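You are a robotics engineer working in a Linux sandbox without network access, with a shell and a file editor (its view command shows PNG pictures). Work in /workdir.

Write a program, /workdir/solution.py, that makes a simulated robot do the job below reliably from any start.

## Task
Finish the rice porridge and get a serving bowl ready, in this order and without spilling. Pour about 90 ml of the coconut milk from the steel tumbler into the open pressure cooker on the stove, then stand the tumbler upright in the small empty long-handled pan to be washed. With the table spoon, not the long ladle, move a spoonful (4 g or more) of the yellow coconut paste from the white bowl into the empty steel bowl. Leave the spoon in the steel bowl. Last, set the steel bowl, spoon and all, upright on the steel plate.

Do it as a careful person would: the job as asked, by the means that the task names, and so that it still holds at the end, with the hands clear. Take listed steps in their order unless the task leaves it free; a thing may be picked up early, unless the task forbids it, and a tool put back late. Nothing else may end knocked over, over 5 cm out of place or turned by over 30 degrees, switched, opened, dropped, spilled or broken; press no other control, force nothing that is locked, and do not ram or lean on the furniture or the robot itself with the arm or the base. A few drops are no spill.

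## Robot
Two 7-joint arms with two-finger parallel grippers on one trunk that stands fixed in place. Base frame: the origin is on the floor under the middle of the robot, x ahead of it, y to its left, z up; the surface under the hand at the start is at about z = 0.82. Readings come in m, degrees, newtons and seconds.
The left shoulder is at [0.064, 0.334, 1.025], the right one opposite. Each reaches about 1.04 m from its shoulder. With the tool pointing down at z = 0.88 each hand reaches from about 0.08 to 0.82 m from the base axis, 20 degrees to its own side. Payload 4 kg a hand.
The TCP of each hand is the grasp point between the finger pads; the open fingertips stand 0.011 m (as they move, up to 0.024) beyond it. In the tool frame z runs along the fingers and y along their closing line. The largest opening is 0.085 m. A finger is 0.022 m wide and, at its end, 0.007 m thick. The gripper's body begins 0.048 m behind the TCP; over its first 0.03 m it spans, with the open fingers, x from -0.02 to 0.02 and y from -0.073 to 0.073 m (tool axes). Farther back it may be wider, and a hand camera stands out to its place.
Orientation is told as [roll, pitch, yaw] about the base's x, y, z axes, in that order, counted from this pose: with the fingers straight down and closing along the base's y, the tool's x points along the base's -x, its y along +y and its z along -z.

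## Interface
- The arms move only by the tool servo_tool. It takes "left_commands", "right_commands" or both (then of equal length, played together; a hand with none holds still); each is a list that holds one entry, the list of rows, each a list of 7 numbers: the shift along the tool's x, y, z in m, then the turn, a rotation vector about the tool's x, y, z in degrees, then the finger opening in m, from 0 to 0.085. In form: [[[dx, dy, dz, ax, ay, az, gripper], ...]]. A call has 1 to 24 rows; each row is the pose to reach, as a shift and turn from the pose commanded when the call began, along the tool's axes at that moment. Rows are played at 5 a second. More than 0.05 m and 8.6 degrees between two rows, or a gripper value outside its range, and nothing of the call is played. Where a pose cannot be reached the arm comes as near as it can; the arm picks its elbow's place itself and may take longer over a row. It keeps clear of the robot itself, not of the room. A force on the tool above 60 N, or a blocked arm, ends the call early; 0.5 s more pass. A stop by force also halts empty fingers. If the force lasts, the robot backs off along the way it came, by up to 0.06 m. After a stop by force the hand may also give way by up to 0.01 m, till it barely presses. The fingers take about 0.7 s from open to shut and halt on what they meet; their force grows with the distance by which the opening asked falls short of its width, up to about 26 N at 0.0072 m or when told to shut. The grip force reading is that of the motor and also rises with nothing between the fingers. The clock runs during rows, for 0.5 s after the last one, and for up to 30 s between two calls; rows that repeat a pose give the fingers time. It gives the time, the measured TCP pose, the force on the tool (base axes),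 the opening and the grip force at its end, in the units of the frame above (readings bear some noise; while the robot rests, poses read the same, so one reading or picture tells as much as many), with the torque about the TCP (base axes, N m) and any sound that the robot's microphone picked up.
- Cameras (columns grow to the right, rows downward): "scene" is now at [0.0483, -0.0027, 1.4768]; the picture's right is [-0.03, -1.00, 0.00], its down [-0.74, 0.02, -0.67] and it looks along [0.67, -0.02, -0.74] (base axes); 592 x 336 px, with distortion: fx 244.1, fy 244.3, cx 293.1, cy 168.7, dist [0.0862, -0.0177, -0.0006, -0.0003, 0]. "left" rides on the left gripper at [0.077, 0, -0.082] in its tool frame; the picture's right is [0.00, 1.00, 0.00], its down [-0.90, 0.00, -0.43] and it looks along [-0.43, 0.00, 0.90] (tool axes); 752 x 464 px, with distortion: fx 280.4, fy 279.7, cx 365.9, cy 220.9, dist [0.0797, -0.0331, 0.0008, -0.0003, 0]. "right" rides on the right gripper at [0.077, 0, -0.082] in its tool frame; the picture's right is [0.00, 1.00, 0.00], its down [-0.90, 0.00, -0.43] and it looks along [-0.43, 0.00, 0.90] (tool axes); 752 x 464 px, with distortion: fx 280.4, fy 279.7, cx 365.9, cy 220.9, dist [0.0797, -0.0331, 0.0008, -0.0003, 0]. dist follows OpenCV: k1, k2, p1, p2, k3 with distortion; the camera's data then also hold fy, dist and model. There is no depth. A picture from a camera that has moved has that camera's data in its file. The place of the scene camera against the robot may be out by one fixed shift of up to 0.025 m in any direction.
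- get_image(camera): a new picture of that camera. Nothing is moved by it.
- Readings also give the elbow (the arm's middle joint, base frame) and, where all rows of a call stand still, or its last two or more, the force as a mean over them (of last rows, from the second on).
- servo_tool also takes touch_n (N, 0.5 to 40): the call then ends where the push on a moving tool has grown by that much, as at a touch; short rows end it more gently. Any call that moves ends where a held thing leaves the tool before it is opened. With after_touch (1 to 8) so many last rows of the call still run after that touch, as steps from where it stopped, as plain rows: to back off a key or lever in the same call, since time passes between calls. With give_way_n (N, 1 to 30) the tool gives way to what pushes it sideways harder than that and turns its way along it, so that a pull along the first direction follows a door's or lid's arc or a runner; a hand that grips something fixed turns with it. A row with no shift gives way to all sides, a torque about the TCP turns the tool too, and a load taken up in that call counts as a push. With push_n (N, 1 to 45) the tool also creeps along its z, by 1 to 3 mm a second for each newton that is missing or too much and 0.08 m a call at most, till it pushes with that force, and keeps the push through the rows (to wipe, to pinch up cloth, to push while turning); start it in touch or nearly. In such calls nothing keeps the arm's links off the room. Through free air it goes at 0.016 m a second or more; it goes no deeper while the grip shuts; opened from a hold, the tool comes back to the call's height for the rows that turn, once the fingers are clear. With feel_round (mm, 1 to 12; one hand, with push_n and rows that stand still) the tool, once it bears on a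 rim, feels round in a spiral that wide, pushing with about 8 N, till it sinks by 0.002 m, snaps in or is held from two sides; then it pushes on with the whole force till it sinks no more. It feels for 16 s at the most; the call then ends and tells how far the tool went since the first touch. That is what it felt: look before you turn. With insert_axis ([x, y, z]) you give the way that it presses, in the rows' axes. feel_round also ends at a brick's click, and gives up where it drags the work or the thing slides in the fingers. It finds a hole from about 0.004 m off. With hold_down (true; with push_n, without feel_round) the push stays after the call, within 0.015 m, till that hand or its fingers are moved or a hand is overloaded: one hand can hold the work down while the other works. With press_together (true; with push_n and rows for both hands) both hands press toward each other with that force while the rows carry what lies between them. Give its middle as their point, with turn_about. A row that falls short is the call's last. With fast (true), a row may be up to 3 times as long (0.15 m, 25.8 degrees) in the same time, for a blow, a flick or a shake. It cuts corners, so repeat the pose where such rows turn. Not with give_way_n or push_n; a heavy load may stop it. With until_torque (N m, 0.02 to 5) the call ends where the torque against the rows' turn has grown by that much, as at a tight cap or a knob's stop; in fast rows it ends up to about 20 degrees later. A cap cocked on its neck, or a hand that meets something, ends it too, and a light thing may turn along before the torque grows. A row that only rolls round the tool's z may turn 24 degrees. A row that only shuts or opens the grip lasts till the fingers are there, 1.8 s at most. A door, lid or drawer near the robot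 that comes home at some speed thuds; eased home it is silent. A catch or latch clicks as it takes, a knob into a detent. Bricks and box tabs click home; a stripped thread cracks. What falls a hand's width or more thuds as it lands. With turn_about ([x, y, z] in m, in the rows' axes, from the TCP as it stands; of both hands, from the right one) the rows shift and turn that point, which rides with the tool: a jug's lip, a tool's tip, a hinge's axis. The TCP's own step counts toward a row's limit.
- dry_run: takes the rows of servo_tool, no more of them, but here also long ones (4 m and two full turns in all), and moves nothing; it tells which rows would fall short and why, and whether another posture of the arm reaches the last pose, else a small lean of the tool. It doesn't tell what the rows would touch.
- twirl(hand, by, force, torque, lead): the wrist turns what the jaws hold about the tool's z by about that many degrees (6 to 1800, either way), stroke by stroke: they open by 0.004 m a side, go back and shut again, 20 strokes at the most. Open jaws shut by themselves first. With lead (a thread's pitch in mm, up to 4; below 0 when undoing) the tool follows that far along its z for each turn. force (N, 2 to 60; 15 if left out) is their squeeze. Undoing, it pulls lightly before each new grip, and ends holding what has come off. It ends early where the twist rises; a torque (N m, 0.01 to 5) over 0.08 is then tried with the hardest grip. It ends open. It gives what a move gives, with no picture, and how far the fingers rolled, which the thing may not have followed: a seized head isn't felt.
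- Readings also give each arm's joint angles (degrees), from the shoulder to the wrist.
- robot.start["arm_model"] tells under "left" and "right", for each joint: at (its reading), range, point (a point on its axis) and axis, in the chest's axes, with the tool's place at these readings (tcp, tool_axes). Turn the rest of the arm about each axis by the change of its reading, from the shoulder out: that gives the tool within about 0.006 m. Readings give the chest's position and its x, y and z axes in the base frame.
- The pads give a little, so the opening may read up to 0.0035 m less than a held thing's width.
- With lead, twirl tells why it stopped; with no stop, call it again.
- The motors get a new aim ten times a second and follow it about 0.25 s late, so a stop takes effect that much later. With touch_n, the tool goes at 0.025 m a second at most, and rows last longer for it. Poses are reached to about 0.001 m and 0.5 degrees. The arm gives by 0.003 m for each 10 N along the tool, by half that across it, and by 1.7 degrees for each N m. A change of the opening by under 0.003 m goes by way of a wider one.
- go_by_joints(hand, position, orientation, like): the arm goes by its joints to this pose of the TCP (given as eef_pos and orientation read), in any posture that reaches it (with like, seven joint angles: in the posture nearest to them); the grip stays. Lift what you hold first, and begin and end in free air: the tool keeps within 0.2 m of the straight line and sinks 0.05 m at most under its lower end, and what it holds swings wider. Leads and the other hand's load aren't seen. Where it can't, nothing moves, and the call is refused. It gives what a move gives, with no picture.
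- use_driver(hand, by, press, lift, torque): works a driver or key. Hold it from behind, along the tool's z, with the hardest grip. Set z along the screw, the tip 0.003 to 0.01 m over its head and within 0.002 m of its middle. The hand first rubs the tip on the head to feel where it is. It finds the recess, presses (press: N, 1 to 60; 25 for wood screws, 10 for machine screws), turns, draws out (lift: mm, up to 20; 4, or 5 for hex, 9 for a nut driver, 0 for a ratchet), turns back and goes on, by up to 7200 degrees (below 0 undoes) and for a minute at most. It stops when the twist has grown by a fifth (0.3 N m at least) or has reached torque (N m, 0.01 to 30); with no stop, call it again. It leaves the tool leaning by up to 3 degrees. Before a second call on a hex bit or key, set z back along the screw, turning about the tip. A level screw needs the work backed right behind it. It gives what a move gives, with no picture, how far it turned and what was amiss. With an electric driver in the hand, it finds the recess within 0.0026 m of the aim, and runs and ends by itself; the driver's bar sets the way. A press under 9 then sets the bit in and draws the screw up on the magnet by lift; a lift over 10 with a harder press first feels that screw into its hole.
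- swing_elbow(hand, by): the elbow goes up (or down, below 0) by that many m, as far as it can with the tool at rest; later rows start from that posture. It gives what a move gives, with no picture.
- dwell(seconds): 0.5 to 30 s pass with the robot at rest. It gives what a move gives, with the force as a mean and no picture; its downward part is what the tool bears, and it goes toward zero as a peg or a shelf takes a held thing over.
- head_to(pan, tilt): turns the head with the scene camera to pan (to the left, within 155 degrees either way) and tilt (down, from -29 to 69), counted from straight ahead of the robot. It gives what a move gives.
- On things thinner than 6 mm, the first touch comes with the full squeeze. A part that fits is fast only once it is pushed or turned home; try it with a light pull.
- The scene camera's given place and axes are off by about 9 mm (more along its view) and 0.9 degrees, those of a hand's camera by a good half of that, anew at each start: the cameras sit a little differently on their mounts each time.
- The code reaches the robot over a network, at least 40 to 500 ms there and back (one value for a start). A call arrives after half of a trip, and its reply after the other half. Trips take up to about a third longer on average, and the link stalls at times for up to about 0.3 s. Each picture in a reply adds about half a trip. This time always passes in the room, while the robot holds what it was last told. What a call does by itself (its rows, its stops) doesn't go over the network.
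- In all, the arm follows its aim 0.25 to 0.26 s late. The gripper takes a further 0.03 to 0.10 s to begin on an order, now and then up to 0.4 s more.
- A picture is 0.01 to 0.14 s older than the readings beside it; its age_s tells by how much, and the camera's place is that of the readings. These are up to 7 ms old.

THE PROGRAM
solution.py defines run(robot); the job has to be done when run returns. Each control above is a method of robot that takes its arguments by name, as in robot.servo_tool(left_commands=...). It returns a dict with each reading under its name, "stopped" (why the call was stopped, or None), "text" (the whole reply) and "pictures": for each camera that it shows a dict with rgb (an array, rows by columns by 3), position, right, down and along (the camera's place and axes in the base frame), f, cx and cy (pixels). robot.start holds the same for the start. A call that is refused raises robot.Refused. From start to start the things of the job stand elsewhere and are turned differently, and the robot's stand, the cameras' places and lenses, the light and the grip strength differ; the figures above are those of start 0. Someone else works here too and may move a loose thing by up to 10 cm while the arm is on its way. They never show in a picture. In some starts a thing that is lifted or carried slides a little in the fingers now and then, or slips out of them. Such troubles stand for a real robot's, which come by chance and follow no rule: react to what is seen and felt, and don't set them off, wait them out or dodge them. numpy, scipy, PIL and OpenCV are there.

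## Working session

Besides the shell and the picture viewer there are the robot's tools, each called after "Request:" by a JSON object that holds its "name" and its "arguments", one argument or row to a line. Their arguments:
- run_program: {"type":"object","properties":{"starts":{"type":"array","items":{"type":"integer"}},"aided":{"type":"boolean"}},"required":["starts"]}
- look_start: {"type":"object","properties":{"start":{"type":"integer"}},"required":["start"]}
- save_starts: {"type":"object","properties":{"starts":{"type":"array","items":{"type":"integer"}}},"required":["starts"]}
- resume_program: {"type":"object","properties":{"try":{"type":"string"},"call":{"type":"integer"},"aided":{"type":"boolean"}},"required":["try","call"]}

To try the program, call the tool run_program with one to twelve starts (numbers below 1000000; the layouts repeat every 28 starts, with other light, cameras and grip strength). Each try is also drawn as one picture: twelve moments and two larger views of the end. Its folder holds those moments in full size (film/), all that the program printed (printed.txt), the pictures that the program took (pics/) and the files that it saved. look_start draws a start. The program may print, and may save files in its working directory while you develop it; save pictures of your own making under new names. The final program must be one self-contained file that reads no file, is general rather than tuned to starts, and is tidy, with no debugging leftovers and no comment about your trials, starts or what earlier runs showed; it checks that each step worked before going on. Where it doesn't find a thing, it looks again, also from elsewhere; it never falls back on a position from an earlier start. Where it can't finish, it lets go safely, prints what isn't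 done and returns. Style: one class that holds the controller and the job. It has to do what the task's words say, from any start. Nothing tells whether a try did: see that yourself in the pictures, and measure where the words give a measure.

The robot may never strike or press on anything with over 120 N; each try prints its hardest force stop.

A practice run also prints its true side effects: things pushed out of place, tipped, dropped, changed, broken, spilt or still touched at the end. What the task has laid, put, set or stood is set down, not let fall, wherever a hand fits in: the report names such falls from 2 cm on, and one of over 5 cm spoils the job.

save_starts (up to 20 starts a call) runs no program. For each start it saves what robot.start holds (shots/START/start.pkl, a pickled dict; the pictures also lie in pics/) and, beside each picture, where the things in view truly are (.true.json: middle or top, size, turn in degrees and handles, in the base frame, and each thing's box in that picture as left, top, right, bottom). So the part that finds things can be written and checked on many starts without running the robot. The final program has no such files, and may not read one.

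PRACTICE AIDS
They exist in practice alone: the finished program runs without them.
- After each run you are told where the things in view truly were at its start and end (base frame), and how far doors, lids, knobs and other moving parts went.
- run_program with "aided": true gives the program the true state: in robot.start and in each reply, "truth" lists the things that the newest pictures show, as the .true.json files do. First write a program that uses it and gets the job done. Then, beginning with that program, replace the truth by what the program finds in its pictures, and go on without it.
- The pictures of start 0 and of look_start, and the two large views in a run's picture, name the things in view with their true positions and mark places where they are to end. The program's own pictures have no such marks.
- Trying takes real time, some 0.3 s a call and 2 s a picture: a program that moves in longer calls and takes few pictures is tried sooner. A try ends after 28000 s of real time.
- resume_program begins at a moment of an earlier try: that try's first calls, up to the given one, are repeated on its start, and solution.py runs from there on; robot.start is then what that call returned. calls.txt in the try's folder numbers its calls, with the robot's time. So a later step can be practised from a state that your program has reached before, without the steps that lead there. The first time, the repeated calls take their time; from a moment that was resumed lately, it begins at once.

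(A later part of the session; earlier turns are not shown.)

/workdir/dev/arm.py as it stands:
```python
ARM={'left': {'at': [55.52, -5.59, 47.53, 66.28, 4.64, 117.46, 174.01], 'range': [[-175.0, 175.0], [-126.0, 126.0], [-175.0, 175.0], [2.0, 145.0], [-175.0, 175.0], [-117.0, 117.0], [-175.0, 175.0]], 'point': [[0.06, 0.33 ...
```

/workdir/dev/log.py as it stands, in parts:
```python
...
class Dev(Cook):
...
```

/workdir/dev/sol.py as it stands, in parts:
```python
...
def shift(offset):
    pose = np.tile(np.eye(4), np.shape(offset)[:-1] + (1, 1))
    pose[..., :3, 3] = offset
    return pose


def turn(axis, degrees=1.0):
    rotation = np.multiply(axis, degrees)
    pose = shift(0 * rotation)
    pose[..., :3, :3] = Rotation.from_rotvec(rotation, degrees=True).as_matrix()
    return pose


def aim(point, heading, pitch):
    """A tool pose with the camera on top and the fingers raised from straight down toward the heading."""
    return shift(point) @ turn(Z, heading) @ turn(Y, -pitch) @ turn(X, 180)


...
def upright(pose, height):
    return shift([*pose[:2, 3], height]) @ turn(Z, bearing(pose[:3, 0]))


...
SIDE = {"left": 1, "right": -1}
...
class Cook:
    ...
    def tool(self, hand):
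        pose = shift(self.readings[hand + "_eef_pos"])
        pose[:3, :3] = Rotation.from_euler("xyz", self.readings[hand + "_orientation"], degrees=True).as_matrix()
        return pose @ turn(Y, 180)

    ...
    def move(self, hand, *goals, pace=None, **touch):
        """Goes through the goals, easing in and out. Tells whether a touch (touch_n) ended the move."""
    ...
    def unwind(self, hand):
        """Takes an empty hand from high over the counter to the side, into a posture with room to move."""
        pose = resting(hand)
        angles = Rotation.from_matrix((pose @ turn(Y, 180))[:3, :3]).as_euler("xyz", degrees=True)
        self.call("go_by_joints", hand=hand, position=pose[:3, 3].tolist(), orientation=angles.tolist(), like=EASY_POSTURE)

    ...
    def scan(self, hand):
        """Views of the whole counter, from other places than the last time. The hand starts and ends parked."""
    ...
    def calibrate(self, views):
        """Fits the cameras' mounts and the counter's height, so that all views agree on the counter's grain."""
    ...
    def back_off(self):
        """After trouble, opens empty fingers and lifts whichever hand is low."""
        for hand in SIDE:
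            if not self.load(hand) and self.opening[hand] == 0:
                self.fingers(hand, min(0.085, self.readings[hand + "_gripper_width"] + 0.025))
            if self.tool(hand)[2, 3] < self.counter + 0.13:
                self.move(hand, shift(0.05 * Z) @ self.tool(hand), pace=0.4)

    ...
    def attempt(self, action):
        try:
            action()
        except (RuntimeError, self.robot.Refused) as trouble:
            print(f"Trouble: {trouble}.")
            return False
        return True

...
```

```bash
cd /workdir && diff dev/sol_v6.py dev/sol.py; for f in tip.py log.py arm.py inject.py inject2.py build.sh final.sh kk.sh br.py ends.py; do echo "=== $f"; cat dev/$f; done
```

```text
385a386
>         self.first_places = []  # where the things stood before the job began
646a648,669
>     def spot_tipped_bowl(self, views):
>         """Finds the steel bowl by its rim, where it has come to rest aslant. Notes its place and tells if it did."""
>         radius, height = RIMS["steel bowl"]
>         others = np.array([place(self.places[name], RIMS[name][1] * Z) for name in ("white bowl", "pan")])
>         steps = np.arange(-0.2, 0.2, 0.012)
>         middles = self.places["steel bowl"][:3, 3] + list(itertools.product(steps, steps, np.arange(0.054, 0.11, 0.012)))
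>         middles = middles[norm(middles[:, None] - others, axis=2).min(axis=1) > 0.025]
>         rough = []
>         for heading, tilt in itertools.product(range(0, 360, 15), range(15, 91, 15)):
>             lean = turn(Z, heading) @ turn(Y, tilt) @ shift(-height * Z)
>             ratings = rate(views, middles[:, None] + place(lean, circle(radius, height, 20)), 5)
>             rough.append((ratings.max(), shift(middles[ratings.argmax()]) @ lean))
>         fits = [settle(views, OUTLINES["steel bowl"], pose, [0.008, 0.008, 0.008, 8, 8, 0], height * Z)
>                 for _, pose in heapq.nlargest(12, rough, key=lambda fit: fit[0])]
>         pose, rating = max(fits, key=lambda fit: fit[1])
>         self.seen = ("tipped", rating, pose)
>         if rating > 0.3:
>             poses = np.array([pose, pose @ shift(2 * height * Z) @ turn(X, 180)])  # the foot may be on either side of the rim
>             poses = poses[poses[:, 2, 2] > -0.35]
>             self.places["steel bowl"] = poses[rate(views, place(poses, circle(0.04)), 3).argmax()]
>         return rating > 0.3
> 
648c671
<         """Like spot, but minds that the spoon may lean in a bowl, and that steel standing on steel has faint edges."""
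---
>         """Like spot, but minds that things may lean, and that steel standing on steel has faint edges."""
653c676
<             return False
---
>             return name == "steel bowl" and name in self.fallen and len(views) > 2 and self.spot_tipped_bowl(views)
683a707,708
>         if name in self.fallen or self.leans(name):
>             self.places[name] = upright(self.places[name], self.counter)
737,738c762,768
<     def spoon_leans(self):
<         return self.places["spoon"][2, 3] > self.counter + 0.015
---
>     def leans(self, name):
>         """Whether a thing is propped up by another one."""
>         return self.places[name][2, 3] > self.counter + 0.015
> 
>     def free_place(self):
>         """Of the places where things stood at first, the one that is now farthest from them all."""
>         return max(self.first_places, key=lambda pose: min(capsule_distance(pose[:3, 3], *body) for body in self.obstacles(None)))
743c773
<             grasp, lift = ([-0.046, 0, 0.021], 0.08) if self.spoon_leans() else ([-0.041, 0, 0.026], 0.04)
---
>             grasp, lift = ([-0.046, 0, 0.021], 0.08) if self.leans(name) else ([-0.041, 0, 0.026], 0.04)
746c776
<             grasps, lift = [aim([-0.003, 0, 0.063], 0, 53)], shift([-0.025, 0, 0.04])
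---
>             grasps, back = [aim([-0.003, 0, 0.063], 0, 53)], 0.025
748,751c778,783
<             grasps, lift = [shift([0, 0.0635 * side, 0.051]) @ turn(X, -17 * side) @ aim([-0.0002 * pitch, 0, 0], 0, pitch)
<                             for side in (1, -1) for pitch in (10, 30)], shift(0.04 * Z)
<         return [turn(Z, heading) @ [grasp @ shift(-0.15 * Z), grasp @ shift(-0.07 * Z), grasp, lift @ grasp]
<                 for grasp in grasps for heading in HEADINGS]
---
>             grasps, back = [shift([0, 0.0635 * side, 0.051]) @ turn(X, -17 * side) @ aim([-0.0002 * pitch, 0, 0], 0, pitch)
>                             for side in (1, -1) for pitch in (10, 30)], 0
>         lift = shift(np.outer([0, 0, 0, 0.04], self.places[name][2, :3]))
>         plans = [lift @ turn(Z, heading) @ [grasp @ shift(-0.15 * Z), grasp @ shift(-0.07 * Z), grasp, shift(-back * X) @ grasp]
>                  for grasp in grasps for heading in HEADINGS]
>         return [plan for plan in plans if place(self.places[name] @ plan, HAND_BODY)[..., 2].min() > self.counter + 0.04]
758,759c790
<         if name in self.fallen or name == "spoon" and self.spoon_leans():
<             self.places[name] = upright(self.places[name], self.counter)
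---
>         if name in self.fallen or name == "spoon" and self.leans(name):
761c792
<         leaning = name == "spoon" and self.spoon_leans()
---
>         leaning = self.leans(name)
776c807
<         riders = {"spoon": inv(tool) @ self.places["spoon"]} if name == "steel bowl" else {}
---
>         riders = {"spoon": inv(tool) @ self.places["spoon"]} if name == "steel bowl" and self.spoon_laid else {}
778c809,810
<         self.held, self.places[name] = {name: self.first_grip, **riders}, tool @ self.first_grip
---
>         self.held = {name: self.first_grip, **riders}
>         self.places[name] = self.free_place() if leaning else tool @ self.first_grip
809c841
<         """Sets the gripped thing down where it was picked up."""
---
>         """Sets the gripped thing down at its place on the counter."""
860a893
>         self.first_places = list(self.places.values())
950a984,997
>     def restore_bowl(self):
>         """After trouble, sees to it that the steel bowl stands upright with the spoon in it."""
>         name, hand = "steel bowl", HAND["steel bowl"]
>         self.spoon_laid = False
>         if name in self.fallen:
>             self.found("spoon", self.look_for(hand, name))
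>             if self.leans(name):
>                 self.fallen.discard(name)
>                 self.pick_up(name)
>             self.fallen.discard(name)
>         if name in self.held:
>             self.put_back(hand)
>         self.leave_spoon()
> 
952,953c999,1000
<         if not self.spoon_laid:
<             self.leave_spoon()
---
>         if "steel bowl" in self.fallen or not self.spoon_laid:
>             self.restore_bowl()
=== tip.py


# ---- experiment: goes on from a moment at which the steel bowl has just been lost
def run(robot):
    c=Dev(robot); c.opening['left']=0.0; lost=upright(c.tool('left'),c.counter)
    c.robot.start.setdefault('arm_model',ARM)
    try:
        c.back_off(); c.move('left',shift(0.12*Z)@c.tool('left')); c.move('left',aim([0.5,0.42,1.12],-90,20))
        c.attempt(c.survey); c.first_places=list(c.places.values())+[shift([0.464,0.491,c.counter])]
        c.places['steel bowl']=c.places['spoon']=upright(lost,c.counter); c.places.setdefault('tumbler',c.places['pan'])
        c.fallen={'steel bowl'}; c.spoon_laid=True
        for afresh in (False,True)*3:
            if c.attempt(c.serve_bowl): print('served'); break
            c.attempt(c.back_off)
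            if afresh: c.attempt(c.let_go)
    finally: pickle.dump(_P,open('pics.pkl','wb'))
=== log.py


# ---- development only
import pickle, traceback
np.set_printoptions(precision=3,suppress=True,linewidth=200)
_LOG=open('log.txt','w'); _P=[]; WEIGH=0
def _log(*a): print(*a,file=_LOG,flush=True)
def _truth(c,L):
    for t in L or []:
        if 'centre' not in t or 'yaw' not in t: continue
        p=np.array(t['centre']); n=t['name']
        k={'tumbl':'tumbler','press':'cooker','milk ':'pan','white':'white bowl'}.get(n[:5],n).replace('steel plate','plate')
        if k=='pan': p=p-place(turn(Z,t['yaw']),np.array([0.0752,-0.0038,0]))
        if k=='cooker':
            if 'cooker' in c.T: continue
            p=p+[0.058,-0.009,0]
        c.T[k]=(p,t['yaw'],t['tilt'])
class Dev(Cook):
    T={}; milk=None
    def call(s,control,**a):
        r=super().call(control,**a); s.n=getattr(s,'n',0)+1
        if control=='get_image':
            _truth(s,r.get('truth')); h=a['camera']; pic=dict(r['pictures'][h]); pic['rgb']=cv2.imencode('.png',pic['rgb'])[1]
            _P.append(dict(hand=h,pic=pic,T=dict(s.T),tool=s.tool(h),width=s.readings[h+'_gripper_width'],mount=s.mount[h],held=dict(s.held),places=dict(s.places),counter=s.counter,time=s.readings['time'],where=[f.name for f in traceback.extract_stack()][-8:-1]))
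            _log('%.0f'%s.readings['time'],'pic',len(_P)-1,h,'call',s.n)
        elif r.get('stopped'): _log('%.0f'%s.readings['time'],'stop',r['stopped'][:70],[s.readings[h+k] for h in SIDE if h+'_commands' in a for k in('_eef_pos','_force','_gripper_width')])
        if 'sound' in r.get('text','') : _log('   SOUND',[l for l in r['text'].split('\n') if 'sound' in l])
        return r
    def reaches(s,hand,path):
        s.n+=1; real=s.robot
        class R:
            def dry_run(_,**a): s.dry=real.dry_run(**a); return s.dry
        s.robot=R()
        try: ok=super().reaches(hand,path)
        finally: s.robot=real
        if not ok: _log('   dry_run says no: heading %.0f'%bearing(place(turn(Z,90),path[-1][:3,1])),s.readings[hand+'_joint angles'],s.dry['text'].replace('\n',' | ')[:600])
        return ok
    def spot_leaning_spoon(s,bowl,views,least=0.25):
        ok=super().spot_leaning_spoon(bowl,views,least); t=s.T.get('spoon'); P=s.seen[2]
        _log('   laid',bowl,len(views),ok,'%.2f'%s.seen[1],'yaw %.0f'%bearing(P[:3,0]),'' if t is None else 'true %d %d err %s'%(*t[1:],(place(P,0.009*Z)-t[0])*1000)); return ok
    def spot_tipped_bowl(s,views):
        import time; t0=time.process_time(); ok=super().spot_tipped_bowl(views); t=s.T.get('steel bowl'); P=s.places['steel bowl'] if ok else s.seen[2]
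        _log('   tipped',len(views),ok,'%.2f'%s.seen[1],P[:3,3],'axis',P[:3,2],'' if t is None else 'true tilt %d err %s'%(t[2],(place(P,0.025*Z)-t[0])*1000),'%.0f s'%(time.process_time()-t0)); return ok
    def could_be(s,*a):
        s.seen0=s.seen; return super().could_be(*a)
    def spot(s,name,views,reach=None,least=0.36):
        ok=super().spot(name,views,reach,least); P=s.places[name] if ok else s.seen[2]; t=s.T.get(name)
        _log('   spot',name,len(views),reach,ok,'%.2f'%s.seen[1],P[:2,3],'%.0f'%bearing(P[:3,0]),'' if t is None else 'err %s yaw %.0f'%((P[:2,3]-t[0][:2])*1000,t[1]))
        return ok
    def measure_grip(s,hand,view):
        n=s.load(hand); g=s.held[n]; super().measure_grip(hand,view); d=between(g,s.held[n]); P=s.tool(hand)@s.held[n]; t=s.T.get(n)
        _log('   grip',n,d[0]*1000,d[1],'w %.4f'%s.readings[hand+'_gripper_width'],'milk %s'%(s.milk and round(s.milk,1)) if n=='tumbler' else '','' if t is None else 'err %s tilt %d/%.0f'%((place(P,Z*{'tumbler':0.046,'spoon':0.009,'steel bowl':0.025}[n])-t[0])*1000,t[2],np.degrees(np.arccos(min(1,P[2,2])))))
        if WEIGH and n=='tumbler' and traceback.extract_stack()[-2].name in('pick_up','pour_milk'):
            _log('   weigh %.3f'%np.mean([s.call('dwell',seconds=30)[hand+'_mean force'][2] for _ in range(WEIGH)]))
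    def travel(s,hand,paths,ignore=None,ranked=False):
        st=s.tool(hand); mv=s.move; W=[]; t0=s.readings['time']
        s.move=lambda h,*g,**k:(W.extend(g),_log('%.0f'%s.readings['time'],'go way near %.1f'%s.nearness(hand,[st,*g],None)),mv(h,*g,**k))
        try: k=super().travel(hand,paths,ignore,ranked)
        finally: del s.move
        p=paths[k]
        _log('%.0f'%s.readings['time'],'at',ignore,'heading %.0f pitch %.0f'%(bearing(place(turn(Z,90),p[0][:3,1])),np.degrees(np.arccos(-p[0][2,2]))),'near %.1f'%s.nearness(hand,[p[0],*p],ignore),s.readings[hand+'_joint angles'])
        return k
    def paste_in_bowl(s,v):
        g=super().paste_in_bowl(v); _log('   paste %.1f'%g); return g
    def calibrate(s,v):
        super().calibrate(v); _log('   counter %.4f'%s.counter)
    def attempt(s,action):
        def f():
            try: action()
            except Exception as e: _log('%.0f'%s.readings['time'],'TROUBLE',e,'call',s.n,[(s.readings[h+'_gripper_width'],s.readings[h+'_joint angles']) for h in SIDE]); raise
        _log('%.0f'%s.readings['time'],'==',action.__name__,'call',getattr(s,'n',0)); return super().attempt(f)
def run(robot):
    c=Dev(robot)
    try: c.work()
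    finally: pickle.dump(_P,open('pics.pkl','wb'))
=== arm.py

ARM={'left': {'at': [55.52, -5.59, 47.53, 66.28, 4.64, 117.46, 174.01], 'range': [[-175.0, 175.0], [-126.0, 126.0], [-175.0, 175.0], [2.0, 145.0], [-175.0, 175.0], [-117.0, 117.0], [-175.0, 175.0]], 'point': [[0.06, 0.33, -0.1284], [0.0644, 0.333, 0.0], [0.0581, 0.3536, 0.2094], [0.0456, 0.3642, 0.4192], [0.2287, 0.3386, 0.5157], [0.3222, 0.3286, 0.5645], [0.3221, 0.3284, 0.397]], 'axis': [[0.0, 0.0, -1.0], [0.8243, 0.5661, 0.0], [-0.0552, 0.0804, 0.9952], [0.141, 0.9874, -0.0719], [0.8828, -0.0925, 0.4606], [0.1043, 0.9946, -0.0001], [-0.0006, 0.0, -1.0]], 'slides': [False, False, False, False, False, False, False], 'tcp': [0.322, 0.3284, 0.255], 'tool_axes': [[-1.0, 0.0, 0.0006], [0.0, 1.0, 0.0], [-0.0006, 0.0, -1.0]]}, 'right': {'at': [104.27, -27.67, 70.13, 92.86, 26.1, 96.47, 146.67], 'range': [[-175.0, 175.0], [-126.0, 126.0], [-175.0, 175.0], [2.0, 145.0], [-175.0, 175.0], [-117.0, 117.0], [-175.0, 175.0]], 'point': [[0.06, -0.33, -0.1284], [0.0652, -0.3287, 0.0], [0.0955, -0.4218, 0.1863], [0.1162, -0.5119, 0.3754], [0.2858, -0.3936, 0.4019], [0.3737, -0.3357, 0.4139], [0.3738, -0.3355, 0.2464]], 'axis': [[0.0, 0.0, 1.0], [-0.9691, -0.2465, 0.0], [-0.1145, 0.4501, -0.8856], [-0.5348, 0.7234, 0.4368], [-0.8304, -0.5454, -0.1135], [-0.5489, 0.8359, -0.0004], [-0.0009, -0.0001, 1.0]], 'slides': [False, False, False, False, False, False, False], 'tcp': [0.3739, -0.3355, 0.1044], 'tool_axes': [[-1.0, 0.0007, -0.0009], [0.0007, 1.0, 0.0001], [0.0009, 0.0001, -1.0]]}}
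=== inject.py


# ---- experiment: faults put in by hand, to try the recovery code
class Inj(Dev):
    todo=set()
    def travel(s,hand,paths,ignore=None,ranked=False):
        n=s.load(hand)
        if ('drop',n) in s.todo:
            s.todo.discard(('drop',n)); _log('   INJECT drop',n)
            s.move(hand,shift({'tumbler':0.0,'spoon':0.03,'steel bowl':0.015}[n]*Z+[0.004,0.003,0])@s.tool(hand))
            w=s.readings[hand+'_gripper_width']
            s.fingers(hand,min(0.085,w+0.012)); s.fingers(hand,0.085 if n=='tumbler' else 0.03)
            H=s.held; s.held={}; s.move(hand,shift(0.07*Z)@s.tool(hand)); s.held=H
            s.fingers(hand,0.0); s.check_grip(hand)
        return super().travel(hand,paths,ignore,ranked)
    def measure_grip(s,hand,view):
        n=s.load(hand); st=[f.name for f in traceback.extract_stack()]
        key=(n,'pan' if 'stand_on' in st and 'approach' in st and n=='tumbler' else 'plate' if 'stand_on' in st and 'approach' in st else
             'after' if 'pour_milk' in st and s.milk_to_keep else 'cooker' if 'approach' in st else None)
        super().measure_grip(hand,view)
        if key in s.todo:
            s.todo.discard(key); _log('   INJECT put back',key); s.put_back(hand); raise RuntimeError('injected slide')
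def run(robot):
    c=Inj(robot); k=int(abs(robot.start['left_joint angles'][0]*10)+abs(robot.start['right_joint angles'][1]*10))%2
    c.todo=[{('drop','tumbler'),('drop','spoon'),('drop','steel bowl')},
            {('tumbler','cooker'),('tumbler','after'),('tumbler','pan'),('steel bowl','plate')}][k]
    print('experiment',k)
    try: c.work()
    finally: pickle.dump(_P,open('pics.pkl','wb'))
=== inject2.py


# ---- experiment: the survey fails once or twice; one step keeps failing, so that the program has to give up
class Inj(Dev):
    def survey(s):
        super().survey(); s.bad-=1
        if s.bad>=0: raise RuntimeError('injected: not found')
    def paste_in_bowl(s,v):
        if s.mode==0: raise RuntimeError('injected: paste')
        return super().paste_in_bowl(v)
    def touch_down(s,hand,goal,newtons,what):
        if s.mode==1 and what=='the pan': raise RuntimeError('injected: pan')
        return super().touch_down(hand,goal,newtons,what)
    def approach(s,hand,name,plans,looks=1):
        if s.mode==2 and name=='white bowl' and 'move_paste' in [f.name for f in traceback.extract_stack()][-3:]: raise RuntimeError('injected: bowl')
        return super().approach(hand,name,plans,looks)
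def run(robot):
    c=Inj(robot); k=int(abs(robot.start['left_joint angles'][0]*10)+abs(robot.start['right_joint angles'][1]*10))
    c.bad=1+k%2; c.mode=1+(k//2)%2
    print('experiment',c.bad,c.mode)
    try: c.work()
    finally: pickle.dump(_P,open('pics.pkl','wb'))
=== build.sh
#!/bin/sh
cd /workdir && cat dev/sol.py dev/log.py > solution.py
=== final.sh
#!/bin/sh
cd /workdir && grep -v 'self\.seen = ' dev/sol.py > solution.py
=== kk.sh
#!/bin/sh
cd /workdir; m=$(( ($1+$2)/2 ))
OMP_NUM_THREADS=1 python3 dev/ksim.py $1 $m > out/k0.txt & OMP_NUM_THREADS=1 python3 dev/ksim.py $m $2 > out/k1.txt; wait
cat out/k0.txt out/k1.txt > out/k.txt
python3 - <<'P'
import re,numpy as np
L=[l.split('#')[0] for l in open('/workdir/out/k.txt')]
V=np.array([[float(x) for x in re.match(r'(\d+) elbow (\S+) q2 (\S+) room (\S+) no (\d+) near (\S+)',l).groups()] for l in L])
print(len(L),'fail',sum('FAIL' in l for l in L),'trouble',sum('Trouble' in l for l in L),'elbow<1.1',(V[:,1]<1.1).sum(),'q2<-20',(V[:,2]<-20).sum(),'room<6',(V[:,3]<6).sum(),'no>0',(V[:,4]>0).sum(),'near>1.5',(V[:,5]>1.5).sum())
for l,v in zip(L,V):
    if 'Trouble' in l or v[1]<1.1 or v[4]>2 or v[5]>1.5: print(l[:110])
P
=== br.py
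"""brief of logs: python3 dev/br.py 011 [patterns]"""
import sys,glob,re
for f in sorted(glob.glob('/workdir/runs/%s*/log.txt'%sys.argv[1]),key=lambda f:(f.split('_start')[0],int(re.findall(r'start(\d+)',f)[0]))):
    print('#',f.split('/')[-2]); pat=sys.argv[2] if len(sys.argv)>2 else 'TROUBLE|False|dry_run|SOUND'
    for l in open(f):
        if re.search(pat,l): print('  ',re.sub(' +',' ',l.strip())[:170])
=== ends.py
"""python3 dev/ends.py 026 out starts...: per try the last picture of the right hand, the last of the left, and the scene at the end"""
import sys,glob,cv2,numpy as np
rows=[]
for s in sys.argv[3:]:
    d=f'/workdir/runs/{sys.argv[1]}_start{s}'
    R=sorted(glob.glob(d+'/pics/*_right.png')); L=sorted(glob.glob(d+'/pics/*_left.png')); F=sorted(glob.glob(d+'/film/*.png'))
    f=cv2.imread(F[-1]); h,w=f.shape[:2]; f=f[int(h*.2):int(h*.85),int(w*.15):int(w*.85)]
    ims=[cv2.imread(R[-2])[0:330,170:570],cv2.imread(L[-1])[0:330,140:620],f]
    ims=[cv2.resize(i,(int(i.shape[1]*270/i.shape[0]),270),interpolation=cv2.INTER_AREA if i.shape[0]>270 else cv2.INTER_CUBIC) for i in ims]
    r=np.hstack(ims); cv2.putText(r,str(s),(4,22),0,0.8,(0,255,255),2); rows.append(r)
cv2.imwrite(sys.argv[2],np.vstack(rows))
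```

```bash
cd /workdir && python3 dev/ends.py 028 out/a.png 1008 1009 1010 && python3 dev/ends.py 028 out/b.png 1011 1012 1013 && python3 dev/ends.py 028 out/c.png 1014 1015 1016 && ls runs/030_start1017 runs/030_start1017/film && cat runs/030_start1017/printed.txt | tail -20 && cat runs/030_start1017/log.txt
```

```text
runs/030_start1017:
calls.txt
film
film.png
log.txt
pics
pics.pkl
printed.txt
solution.py

runs/030_start1017/film:
00_262s.png
01_262s.png
02_279s.png
03_279s.png
04_279s.png
05_296s.png
06_296s.png
07_312s.png
08_312s.png
09_312s.png
10_327s.png
11_327s.png
Trouble: not found: pan.
Traceback (most recent call last):
  File "solution.py", line 1138, in run
    c.places['steel bowl']=c.places['spoon']=upright(lost,c.counter); c.places.setdefault('tumbler',c.places['pan'])
                                                                                                    ~~~~~~~~^^^^^^^
KeyError: 'pan'
273 == survey call 3
284 pic 0 left call 8
288 pic 1 left call 11
293 pic 2 left call 14
297 pic 3 left call 17
308 pic 4 right call 21
312 pic 5 right call 24
317 pic 6 right call 27
321 pic 7 right call 30
   counter 0.8189
   spot white bowl 8 None True 0.84 [0.473 0.26 ] 0 err [1.43 0.51] yaw 117
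   spot steel bowl 8 None True 0.39 [ 0.592 -0.238] 0 err [ 141.49 -612.83] yaw -166
   spot pan 8 None False 0.29 [ 0.41  -0.264] 0 err [-180.8  -34.2] yaw -90
   spot plate 8 None True 0.81 [ 0.382 -0.284] 0 err [0.41 0.32] yaw -97
   spot tumbler 8 None True 0.57 [ 0.598 -0.229] 0 err [ 4.96 -0.2 ] yaw -126
   spot cooker 8 None True 0.61 [0.903 0.05 ] 156 err [2.2  1.26] yaw -90
   spot spoon 8 None True 0.39 [ 0.354 -0.585] 93 err [  -22.236 -1003.456] yaw -29
327 TROUBLE not found: pan call 31 [(0.0248, [-36.3, 28.8, -4.0, 55.5, 2.2, 85.7, -2.0]), (0.0848, [-36.8, 29.0, -4.9, 55.5, 2.8, 85.8, -2.3])]
```

View /workdir/out/a.png

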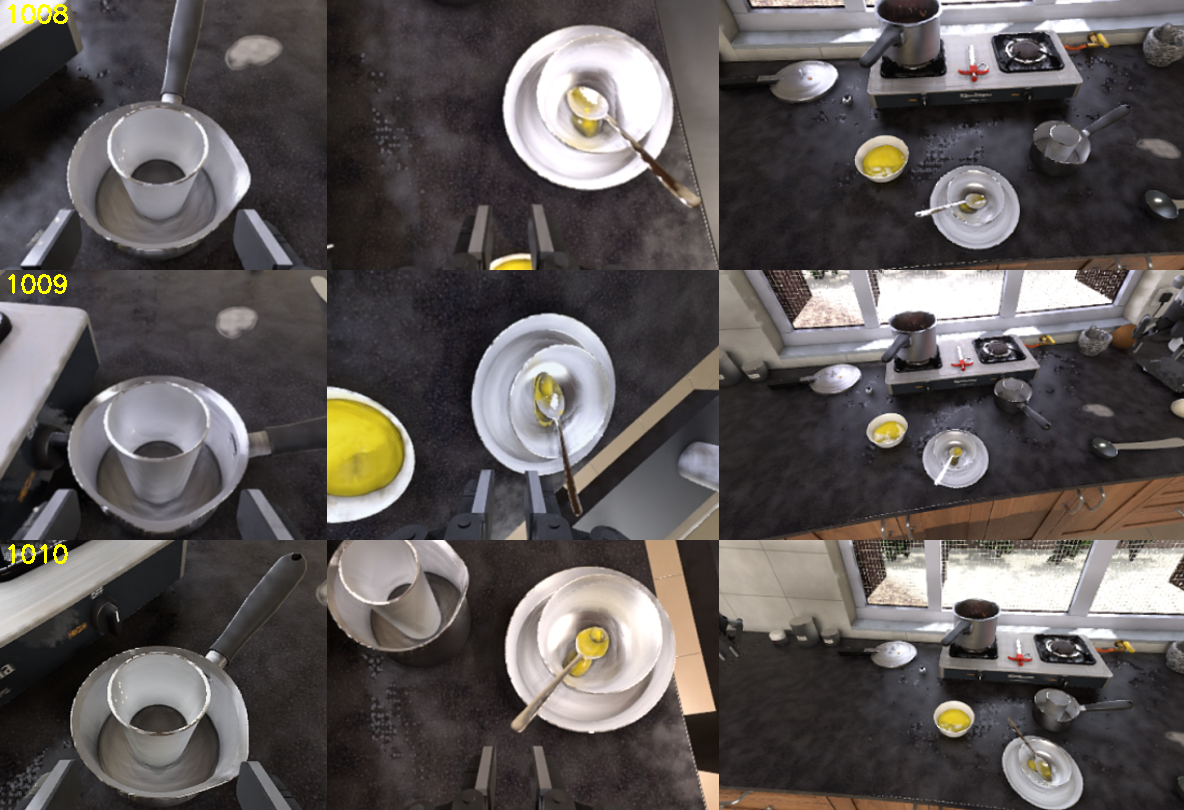

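View /workdir/out/b.png

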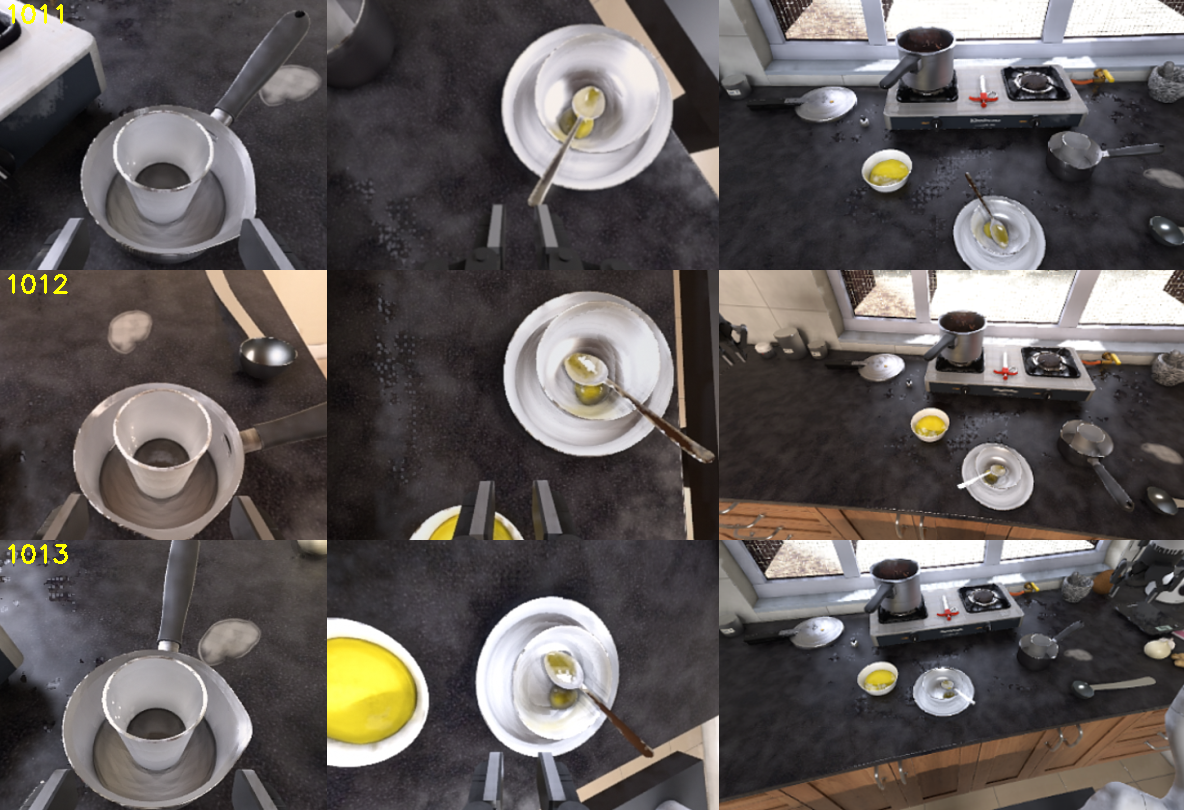

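View /workdir/out/c.png

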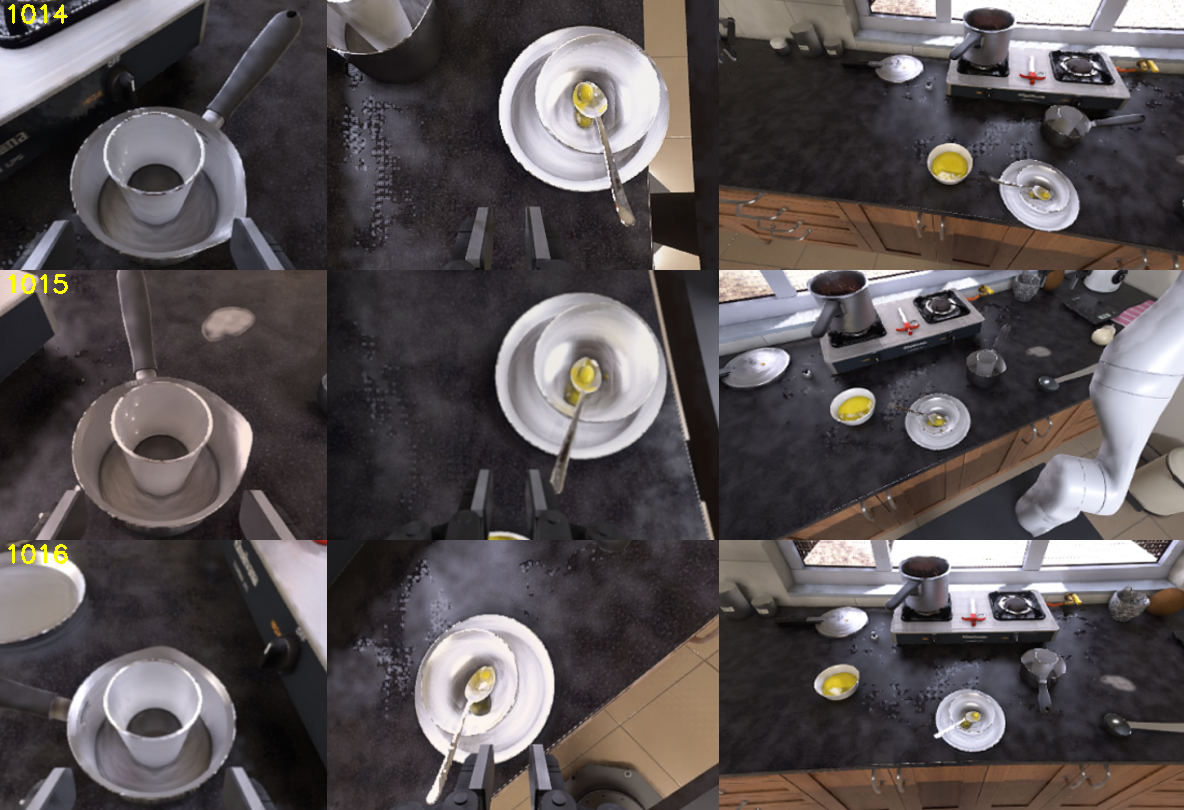

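View /workdir/runs/030_start1017/film.png

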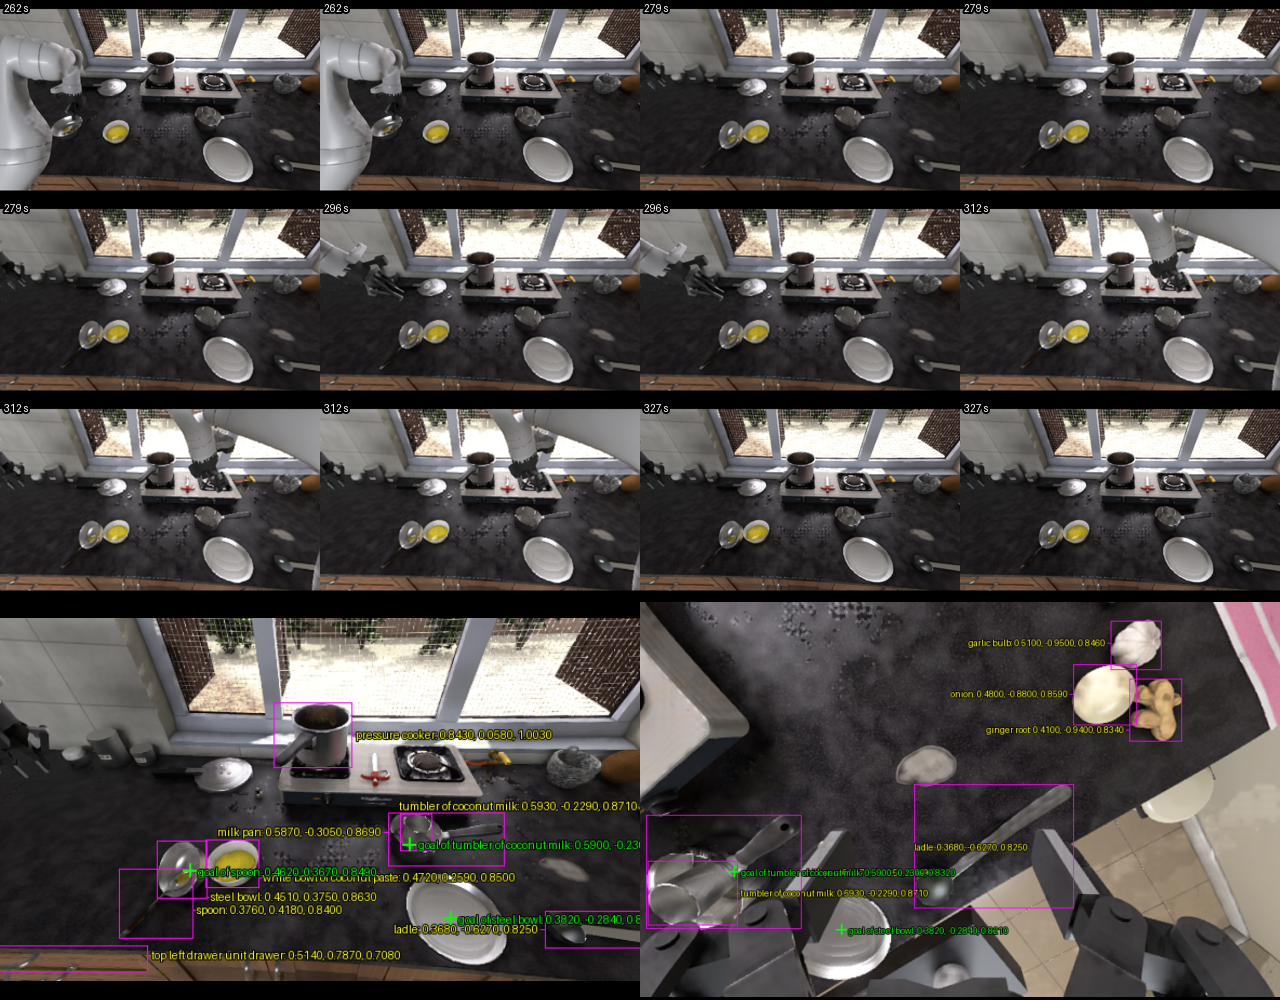

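```bash
cd /workdir && ls runs/028_start1017 runs/029_start1017; sed -n 140,175p runs/028_start1017/calls.txt | cut -c1-220; cat runs/028_start1017/printed.txt; echo; head -20 runs/030_start1017/calls.txt | cut -c1-200; sed -n 150,162p runs/030_start1017/calls.txt | cut -c1-200
```

```text
runs/028_start1017:
calls.txt
film
film.png
pics
printed.txt
solution.py

runs/029_start1017:
calls.txt
film
film.png
printed.txt
solution.py
140 260.0 s dry_run
141 260.1 s dry_run
142 260.2 s dry_run
143 260.4 s dry_run
144 260.5 s dry_run
145 260.6 s dry_run
146 260.7 s dry_run
147 260.9 s dry_run
148 261.0 s dry_run
149 261.2 s dry_run
150 261.5 s dry_run
151 261.6 s dry_run
152 261.8 s dry_run
153 266.0 s servo_tool
154 267.0 s servo_tool
155 267.8 s servo_tool
156 269.0 s dwell
157 269.1 s get_image
158 269.9 s dry_run
159 274.9 s servo_tool
160 276.1 s dwell
161 276.1 s get_image
162 278.3 s servo_tool
163 279.5 s dwell
164 279.6 s get_image
165 280.4 s dry_run
166 282.8 s servo_tool
167 283.9 s dwell
168 284.0 s get_image
169 286.5 s servo_tool
170 287.7 s dwell
171 287.8 s get_image
172 288.2 s dry_run
173 289.8 s servo_tool
174 295.6 s go_by_joints
175 298.0 s servo_tool
Poured 90 ml of coconut milk.
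Moved about 11 g of coconut paste.
Trouble: the steel bowl has slipped out of the fingers.
Trouble: the steel bowl is not to be seen.
Trouble: the steel bowl is not to be seen.
Trouble: the steel bowl is not to be seen.
Trouble: the steel bowl is not to be seen.
Trouble: the steel bowl is not to be seen.
Not done: set the steel bowl on the plate.

1 9.6 s go_by_joints
2 17.9 s go_by_joints
3 20.9 s servo_tool
4 22.0 s dwell
5 22.1 s get_image
6 25.2 s servo_tool
7 26.4 s dwell
8 26.5 s get_image
9 30.1 s servo_tool
10 31.3 s dwell
11 31.4 s get_image
12 34.1 s servo_tool
13 35.3 s dwell
14 35.4 s get_image
15 41.6 s go_by_joints
16 44.4 s servo_tool
17 45.6 s dwell
18 45.7 s get_image
19 48.8 s servo_tool
20 50.0 s dwell
150 261.5 s dry_run
151 261.6 s dry_run
152 261.8 s dry_run
153 266.0 s servo_tool
154 267.0 s servo_tool
155 268.6 s servo_tool
156 272.9 s servo_tool
157 279.2 s go_by_joints
158 280.1 s go_by_joints
159 282.9 s servo_tool
160 284.0 s dwell
161 284.1 s get_image
162 287.3 s servo_tool
```

```bash
cd /workdir && for d in runs/0{1,2}*_start*; do t=$(grep -c Trouble $d/printed.txt); if [ "$t" != 0 ]; then echo "$(basename $d): $(grep -E 'Trouble|Not done' $d/printed.txt | sed 's/Trouble: //' | uniq -c | awk '{$1=$1};1' | tr '\n' '|' | cut -c1-260) $(grep -c 'job is done' $d/printed.txt)"; fi; done; ls -d runs/0{1,2}*_start* | wc -l
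```

```text
010_start0: 4 the steel bowl is not to be seen.|1 Not done: set the steel bowl on the plate.| 0
011_start1: 1 the right hand did not get there: out of reach.|3 there is no free way to the tumbler.|1 Not done: stand the tumbler in the pan; move a spoonful of paste into the steel bowl; leave the spoon in the steel bowl; set the steel bowl on the plate.| 0
011_start4: 2 the spoon is not in the fingers.|2 the spoon is not to be seen.|1 Not done: move a spoonful of paste into the steel bowl; leave the spoon in the steel bowl; set the steel bowl on the plate.| 0
012_start12: 1 the tumbler is not in the fingers.|1 the steel bowl is not in the fingers.| 1
012_start8: 4 there is no free way to the steel bowl.|1 Not done: move a spoonful of paste into the steel bowl; leave the spoon in the steel bowl; set the steel bowl on the plate.| 0
012_start9: 4 there is no free way to the cooker.|1 the right hand did not get there: out of reach.|1 Not done: pour the coconut milk into the cooker; stand the tumbler in the pan; move a spoonful of paste into the steel bowl; leave the spoon in the steel bowl; set the st 0
014_start8: 1 the tumbler has slipped out of the fingers.| 1
015_start16: 2 the spoon has slipped out of the fingers.|2 there is no free way for the left hand.|1 Not done: move a spoonful of paste into the steel bowl; leave the spoon in the steel bowl; set the steel bowl on the plate.| 0
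015_start35: 1 the tumbler has slipped out of the fingers.|1 the spoon has slipped out of the fingers.| 1
016_start16: 1 the spoon is not to be seen.| 0
016_start5: 1 the spoon is not to be seen.| 0
016_start9: 1 the spoon is not to be seen.| 0
019_start16: 5 the pan is not where it was seen.|1 there is no free way for the right hand.|1 Not done: stand the tumbler in the pan; move a spoonful of paste into the steel bowl; leave the spoon in the steel bowl; set the steel bowl on the plate.| 0
019_start40: 2 there is no free way for the right hand.| 1
020_start16: 1 the tumbler has slid too far in the fingers.|1 the right hand did not get there: out of reach.|1 the right hand did not get there: stopped in row 7 (right hand): the arm was blocked (upper arm on something outside); the commanded pose is now the measured one 0
023_start40: 6 the steel bowl is not to be seen.|1 Not done: set the steel bowl on the plate.| 0
024_start69: 4 injected slide.| 1
024_start70: 3 injected slide.|1 the fingers have missed the spoon.|1 injected slide.| 1
024_start71: 4 injected slide.| 1
024_start72: 1 the tumbler has slipped out of the fingers.|1 the spoon has slipped out of the fingers.|1 the steel bowl has slipped out of the fingers.| 1
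024_start73: 1 the tumbler has slipped out of the fingers.|1 the spoon has slipped out of the fingers.|1 the steel bowl has slipped out of the fingers.| 1
024_start74: 4 injected slide.| 1
025_start75: 1 injected: not found.|6 injected: pan.|1 Not done: stand the tumbler in the pan; move a spoonful of paste into the steel bowl; leave the spoon in the steel bowl; set the steel bowl on the plate.| 0
025_start84: 2 injected: not found.|6 injected: bowl.|1 Not done: move a spoonful of paste into the steel bowl; leave the spoon in the steel bowl; set the steel bowl on the plate.| 0
025_start85: 1 injected: not found.|6 injected: bowl.|1 Not done: move a spoonful of paste into the steel bowl; leave the spoon in the steel bowl; set the steel bowl on the plate.| 0
025_start86: 2 injected: not found.|6 injected: bowl.|1 Not done: move a spoonful of paste into the steel bowl; leave the spoon in the steel bowl; set the steel bowl on the plate.| 0
028_start1013: 1 the spoon has slipped out of the fingers.|1 the steel bowl has slipped out of the fingers.| 1
028_start1015: 1 the spoon has slipped out of the fingers.| 1
028_start1017: 1 the steel bowl has slipped out of the fingers.|5 the steel bowl is not to be seen.|1 Not done: set the steel bowl on the plate.| 0
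109
```

View /workdir/runs/028_start1017/film.png

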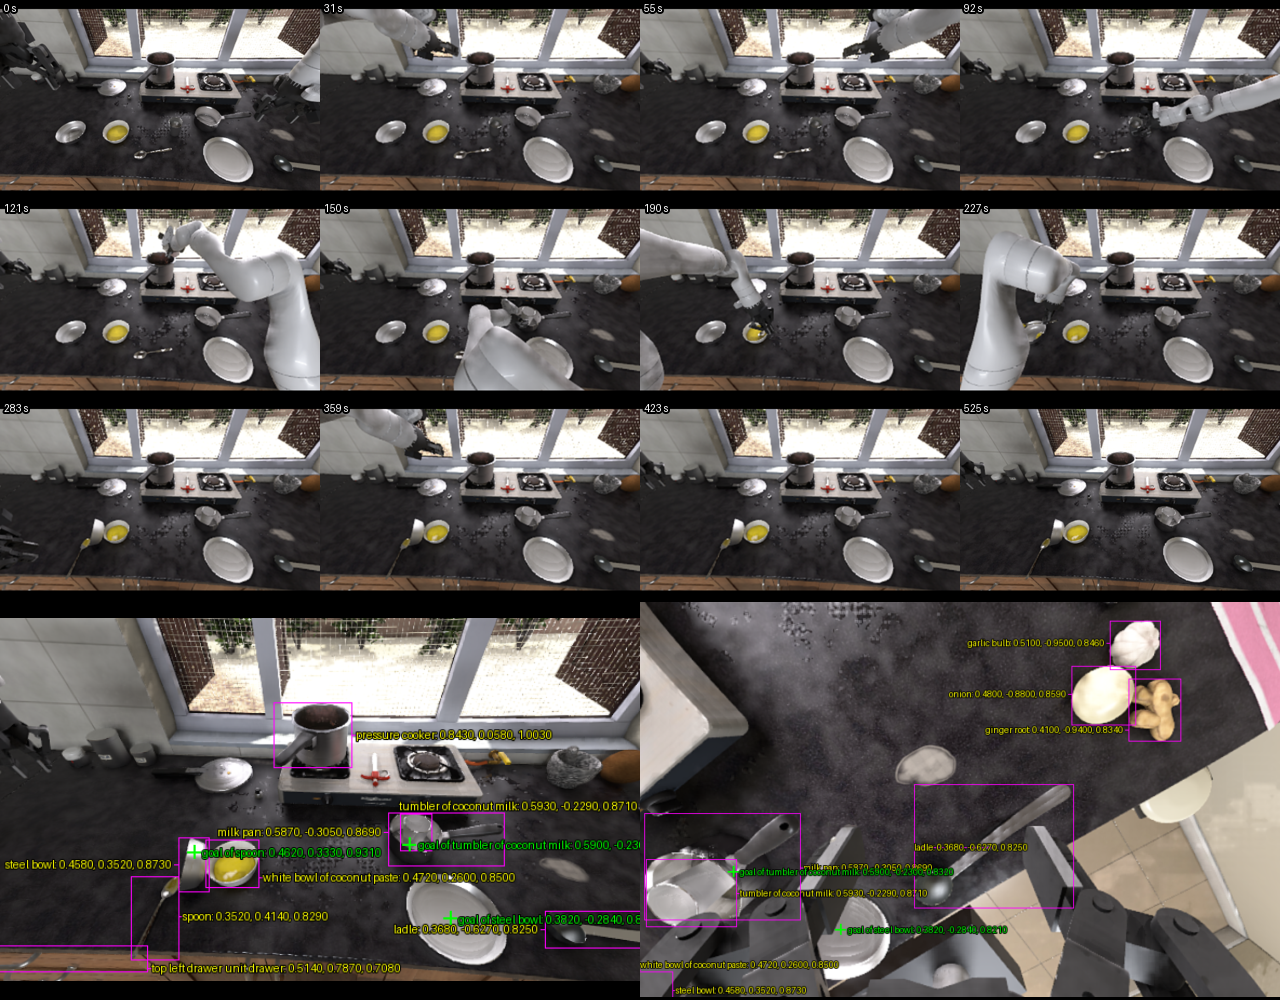

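```bash
cd /workdir && cat > dev/tip.py <<'E'


# ---- experiment: goes on from a moment at which the steel bowl has just been lost
def run(robot):
    c=Dev(robot); c.opening['left']=0.0; lost=upright(c.tool('left'),c.counter)
    c.robot.start.setdefault('arm_model',ARM)
    try:
        c.back_off(); c.move('left',shift(0.12*Z)@c.tool('left')); c.move('left',aim([0.5,0.42,1.12],-90,20))
        for h in SIDE: c.unwind(h)
        views={h:c.scan(h) for h in SIDE}; c.calibrate(views)
        at=lambda x,y,yaw=0,z=0: shift([x,y,c.counter+z])@turn(Z,yaw)
        c.places={'white bowl':at(0.472,0.26),'pan':at(0.592,-0.229,-90),'tumbler':at(0.593,-0.229,0,0.005),'plate':at(0.382,-0.284),'cooker':at(0.903,0.05,156)}
        c.first_places=[c.places[k] for k in('white bowl','pan','plate','cooker')]+[at(0.464,0.491),at(0.5,0.0),at(0.39,0.09)]
        c.places['steel bowl']=c.places['spoon']=upright(lost,c.counter)
        c.fallen={'steel bowl'}; c.spoon_laid=True
        for afresh in (False,True)*3:
            if c.attempt(c.serve_bowl): print('served'); break
            c.attempt(c.back_off)
            if afresh: c.attempt(c.let_go)
    finally: pickle.dump(_P,open('pics.pkl','wb'))
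E
cat dev/sol.py dev/log.py dev/arm.py dev/tip.py > solution.py; python3 -c "import ast;ast.parse(open('solution.py').read())"
```

```text
(no output)
```

Request:
{"name": "resume_program", "arguments": {
  "try": "028_start1017",
  "call": 153,
  "aided": true
}}

```text
start 1017: the program ran to its end; ended at 583 s after 161 calls; force stops 0; side effects: none; picture: runs/031_start1017/film.png
truly, at the start (base frame, m): tumbler of coconut milk middle [0.512, -0.047, 0.866], turned -5.0 degrees; pressure cooker middle [0.843, 0.058, 1.003], turned -90.0 degrees; milk pan middle [0.587, -0.305, 0.869], turned -90.0 degrees; spoon middle [0.386, 0.061, 0.829], turned 106.0 degrees; white bowl of coconut paste middle [0.472, 0.26, 0.85], turned 117.0 degrees; steel bowl middle [0.464, 0.491, 0.845], turned -127.0 degrees; steel plate top [0.382, -0.284, 0.821], turned -97.0 degrees; steel plate middle [0.382, -0.284, 0.83], turned -97.0 degrees; ladle middle [0.368, -0.627, 0.825], turned -89.0 degrees; right burner knob middle [0.716, -0.291, 0.873], turned to 0.0 degrees (shut 0.0, open 180.0)
truly, at the end (base frame, m): tumbler of coconut milk middle [0.593, -0.229, 0.871], turned -126.0 degrees; pressure cooker middle [0.843, 0.058, 1.003], turned -90.0 degrees; milk pan middle [0.587, -0.305, 0.869], turned -90.0 degrees; spoon middle [0.405, -0.227, 0.872], turned -99.0 degrees; white bowl of coconut paste middle [0.473, 0.259, 0.85], turned 117.0 degrees; steel bowl middle [0.38, -0.284, 0.849], turned 94.0 degrees; steel plate top [0.382, -0.284, 0.821], turned -97.0 degrees; ladle middle [0.368, -0.627, 0.825], turned -89.0 degrees; onion middle [0.48, -0.88, 0.859], turned -90.0 degrees; garlic bulb middle [0.51, -0.95, 0.846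], turned -50.0 degrees; ginger root middle [0.41, -0.94, 0.834], turned -10.0 degrees; top left drawer unit drawer middle [0.514, 0.787, 0.708], slid to 0.0 (shut 0.0, open 0.475)
truly, parts that move: right burner knob turns from 0 (shut) to 180 (open) degrees: 0 at the start, 0 to 0 on the way, 0 at the end; left burner knob turns from 0 (shut) to 180 (open) degrees: 0 at the start, 0 to 0 on the way, 0 at the end; top left drawer unit drawer slides from 0 (shut) to 475 (open) mm: 0 at the start, 0 to 0 on the way, 0 at the end; lighter button slides from 0 (shut) to 14 (open) mm: -0 at the start, -0 to -0 on the way, -0 at the end; left store cupboard door turns from 0 (shut) to 108 (open) degrees: 0 at the start, 0 to 0 on the way, 0 at the end
Trouble: the fingers have missed the steel bowl.
Trouble: the fingers have missed the steel bowl.
served
```

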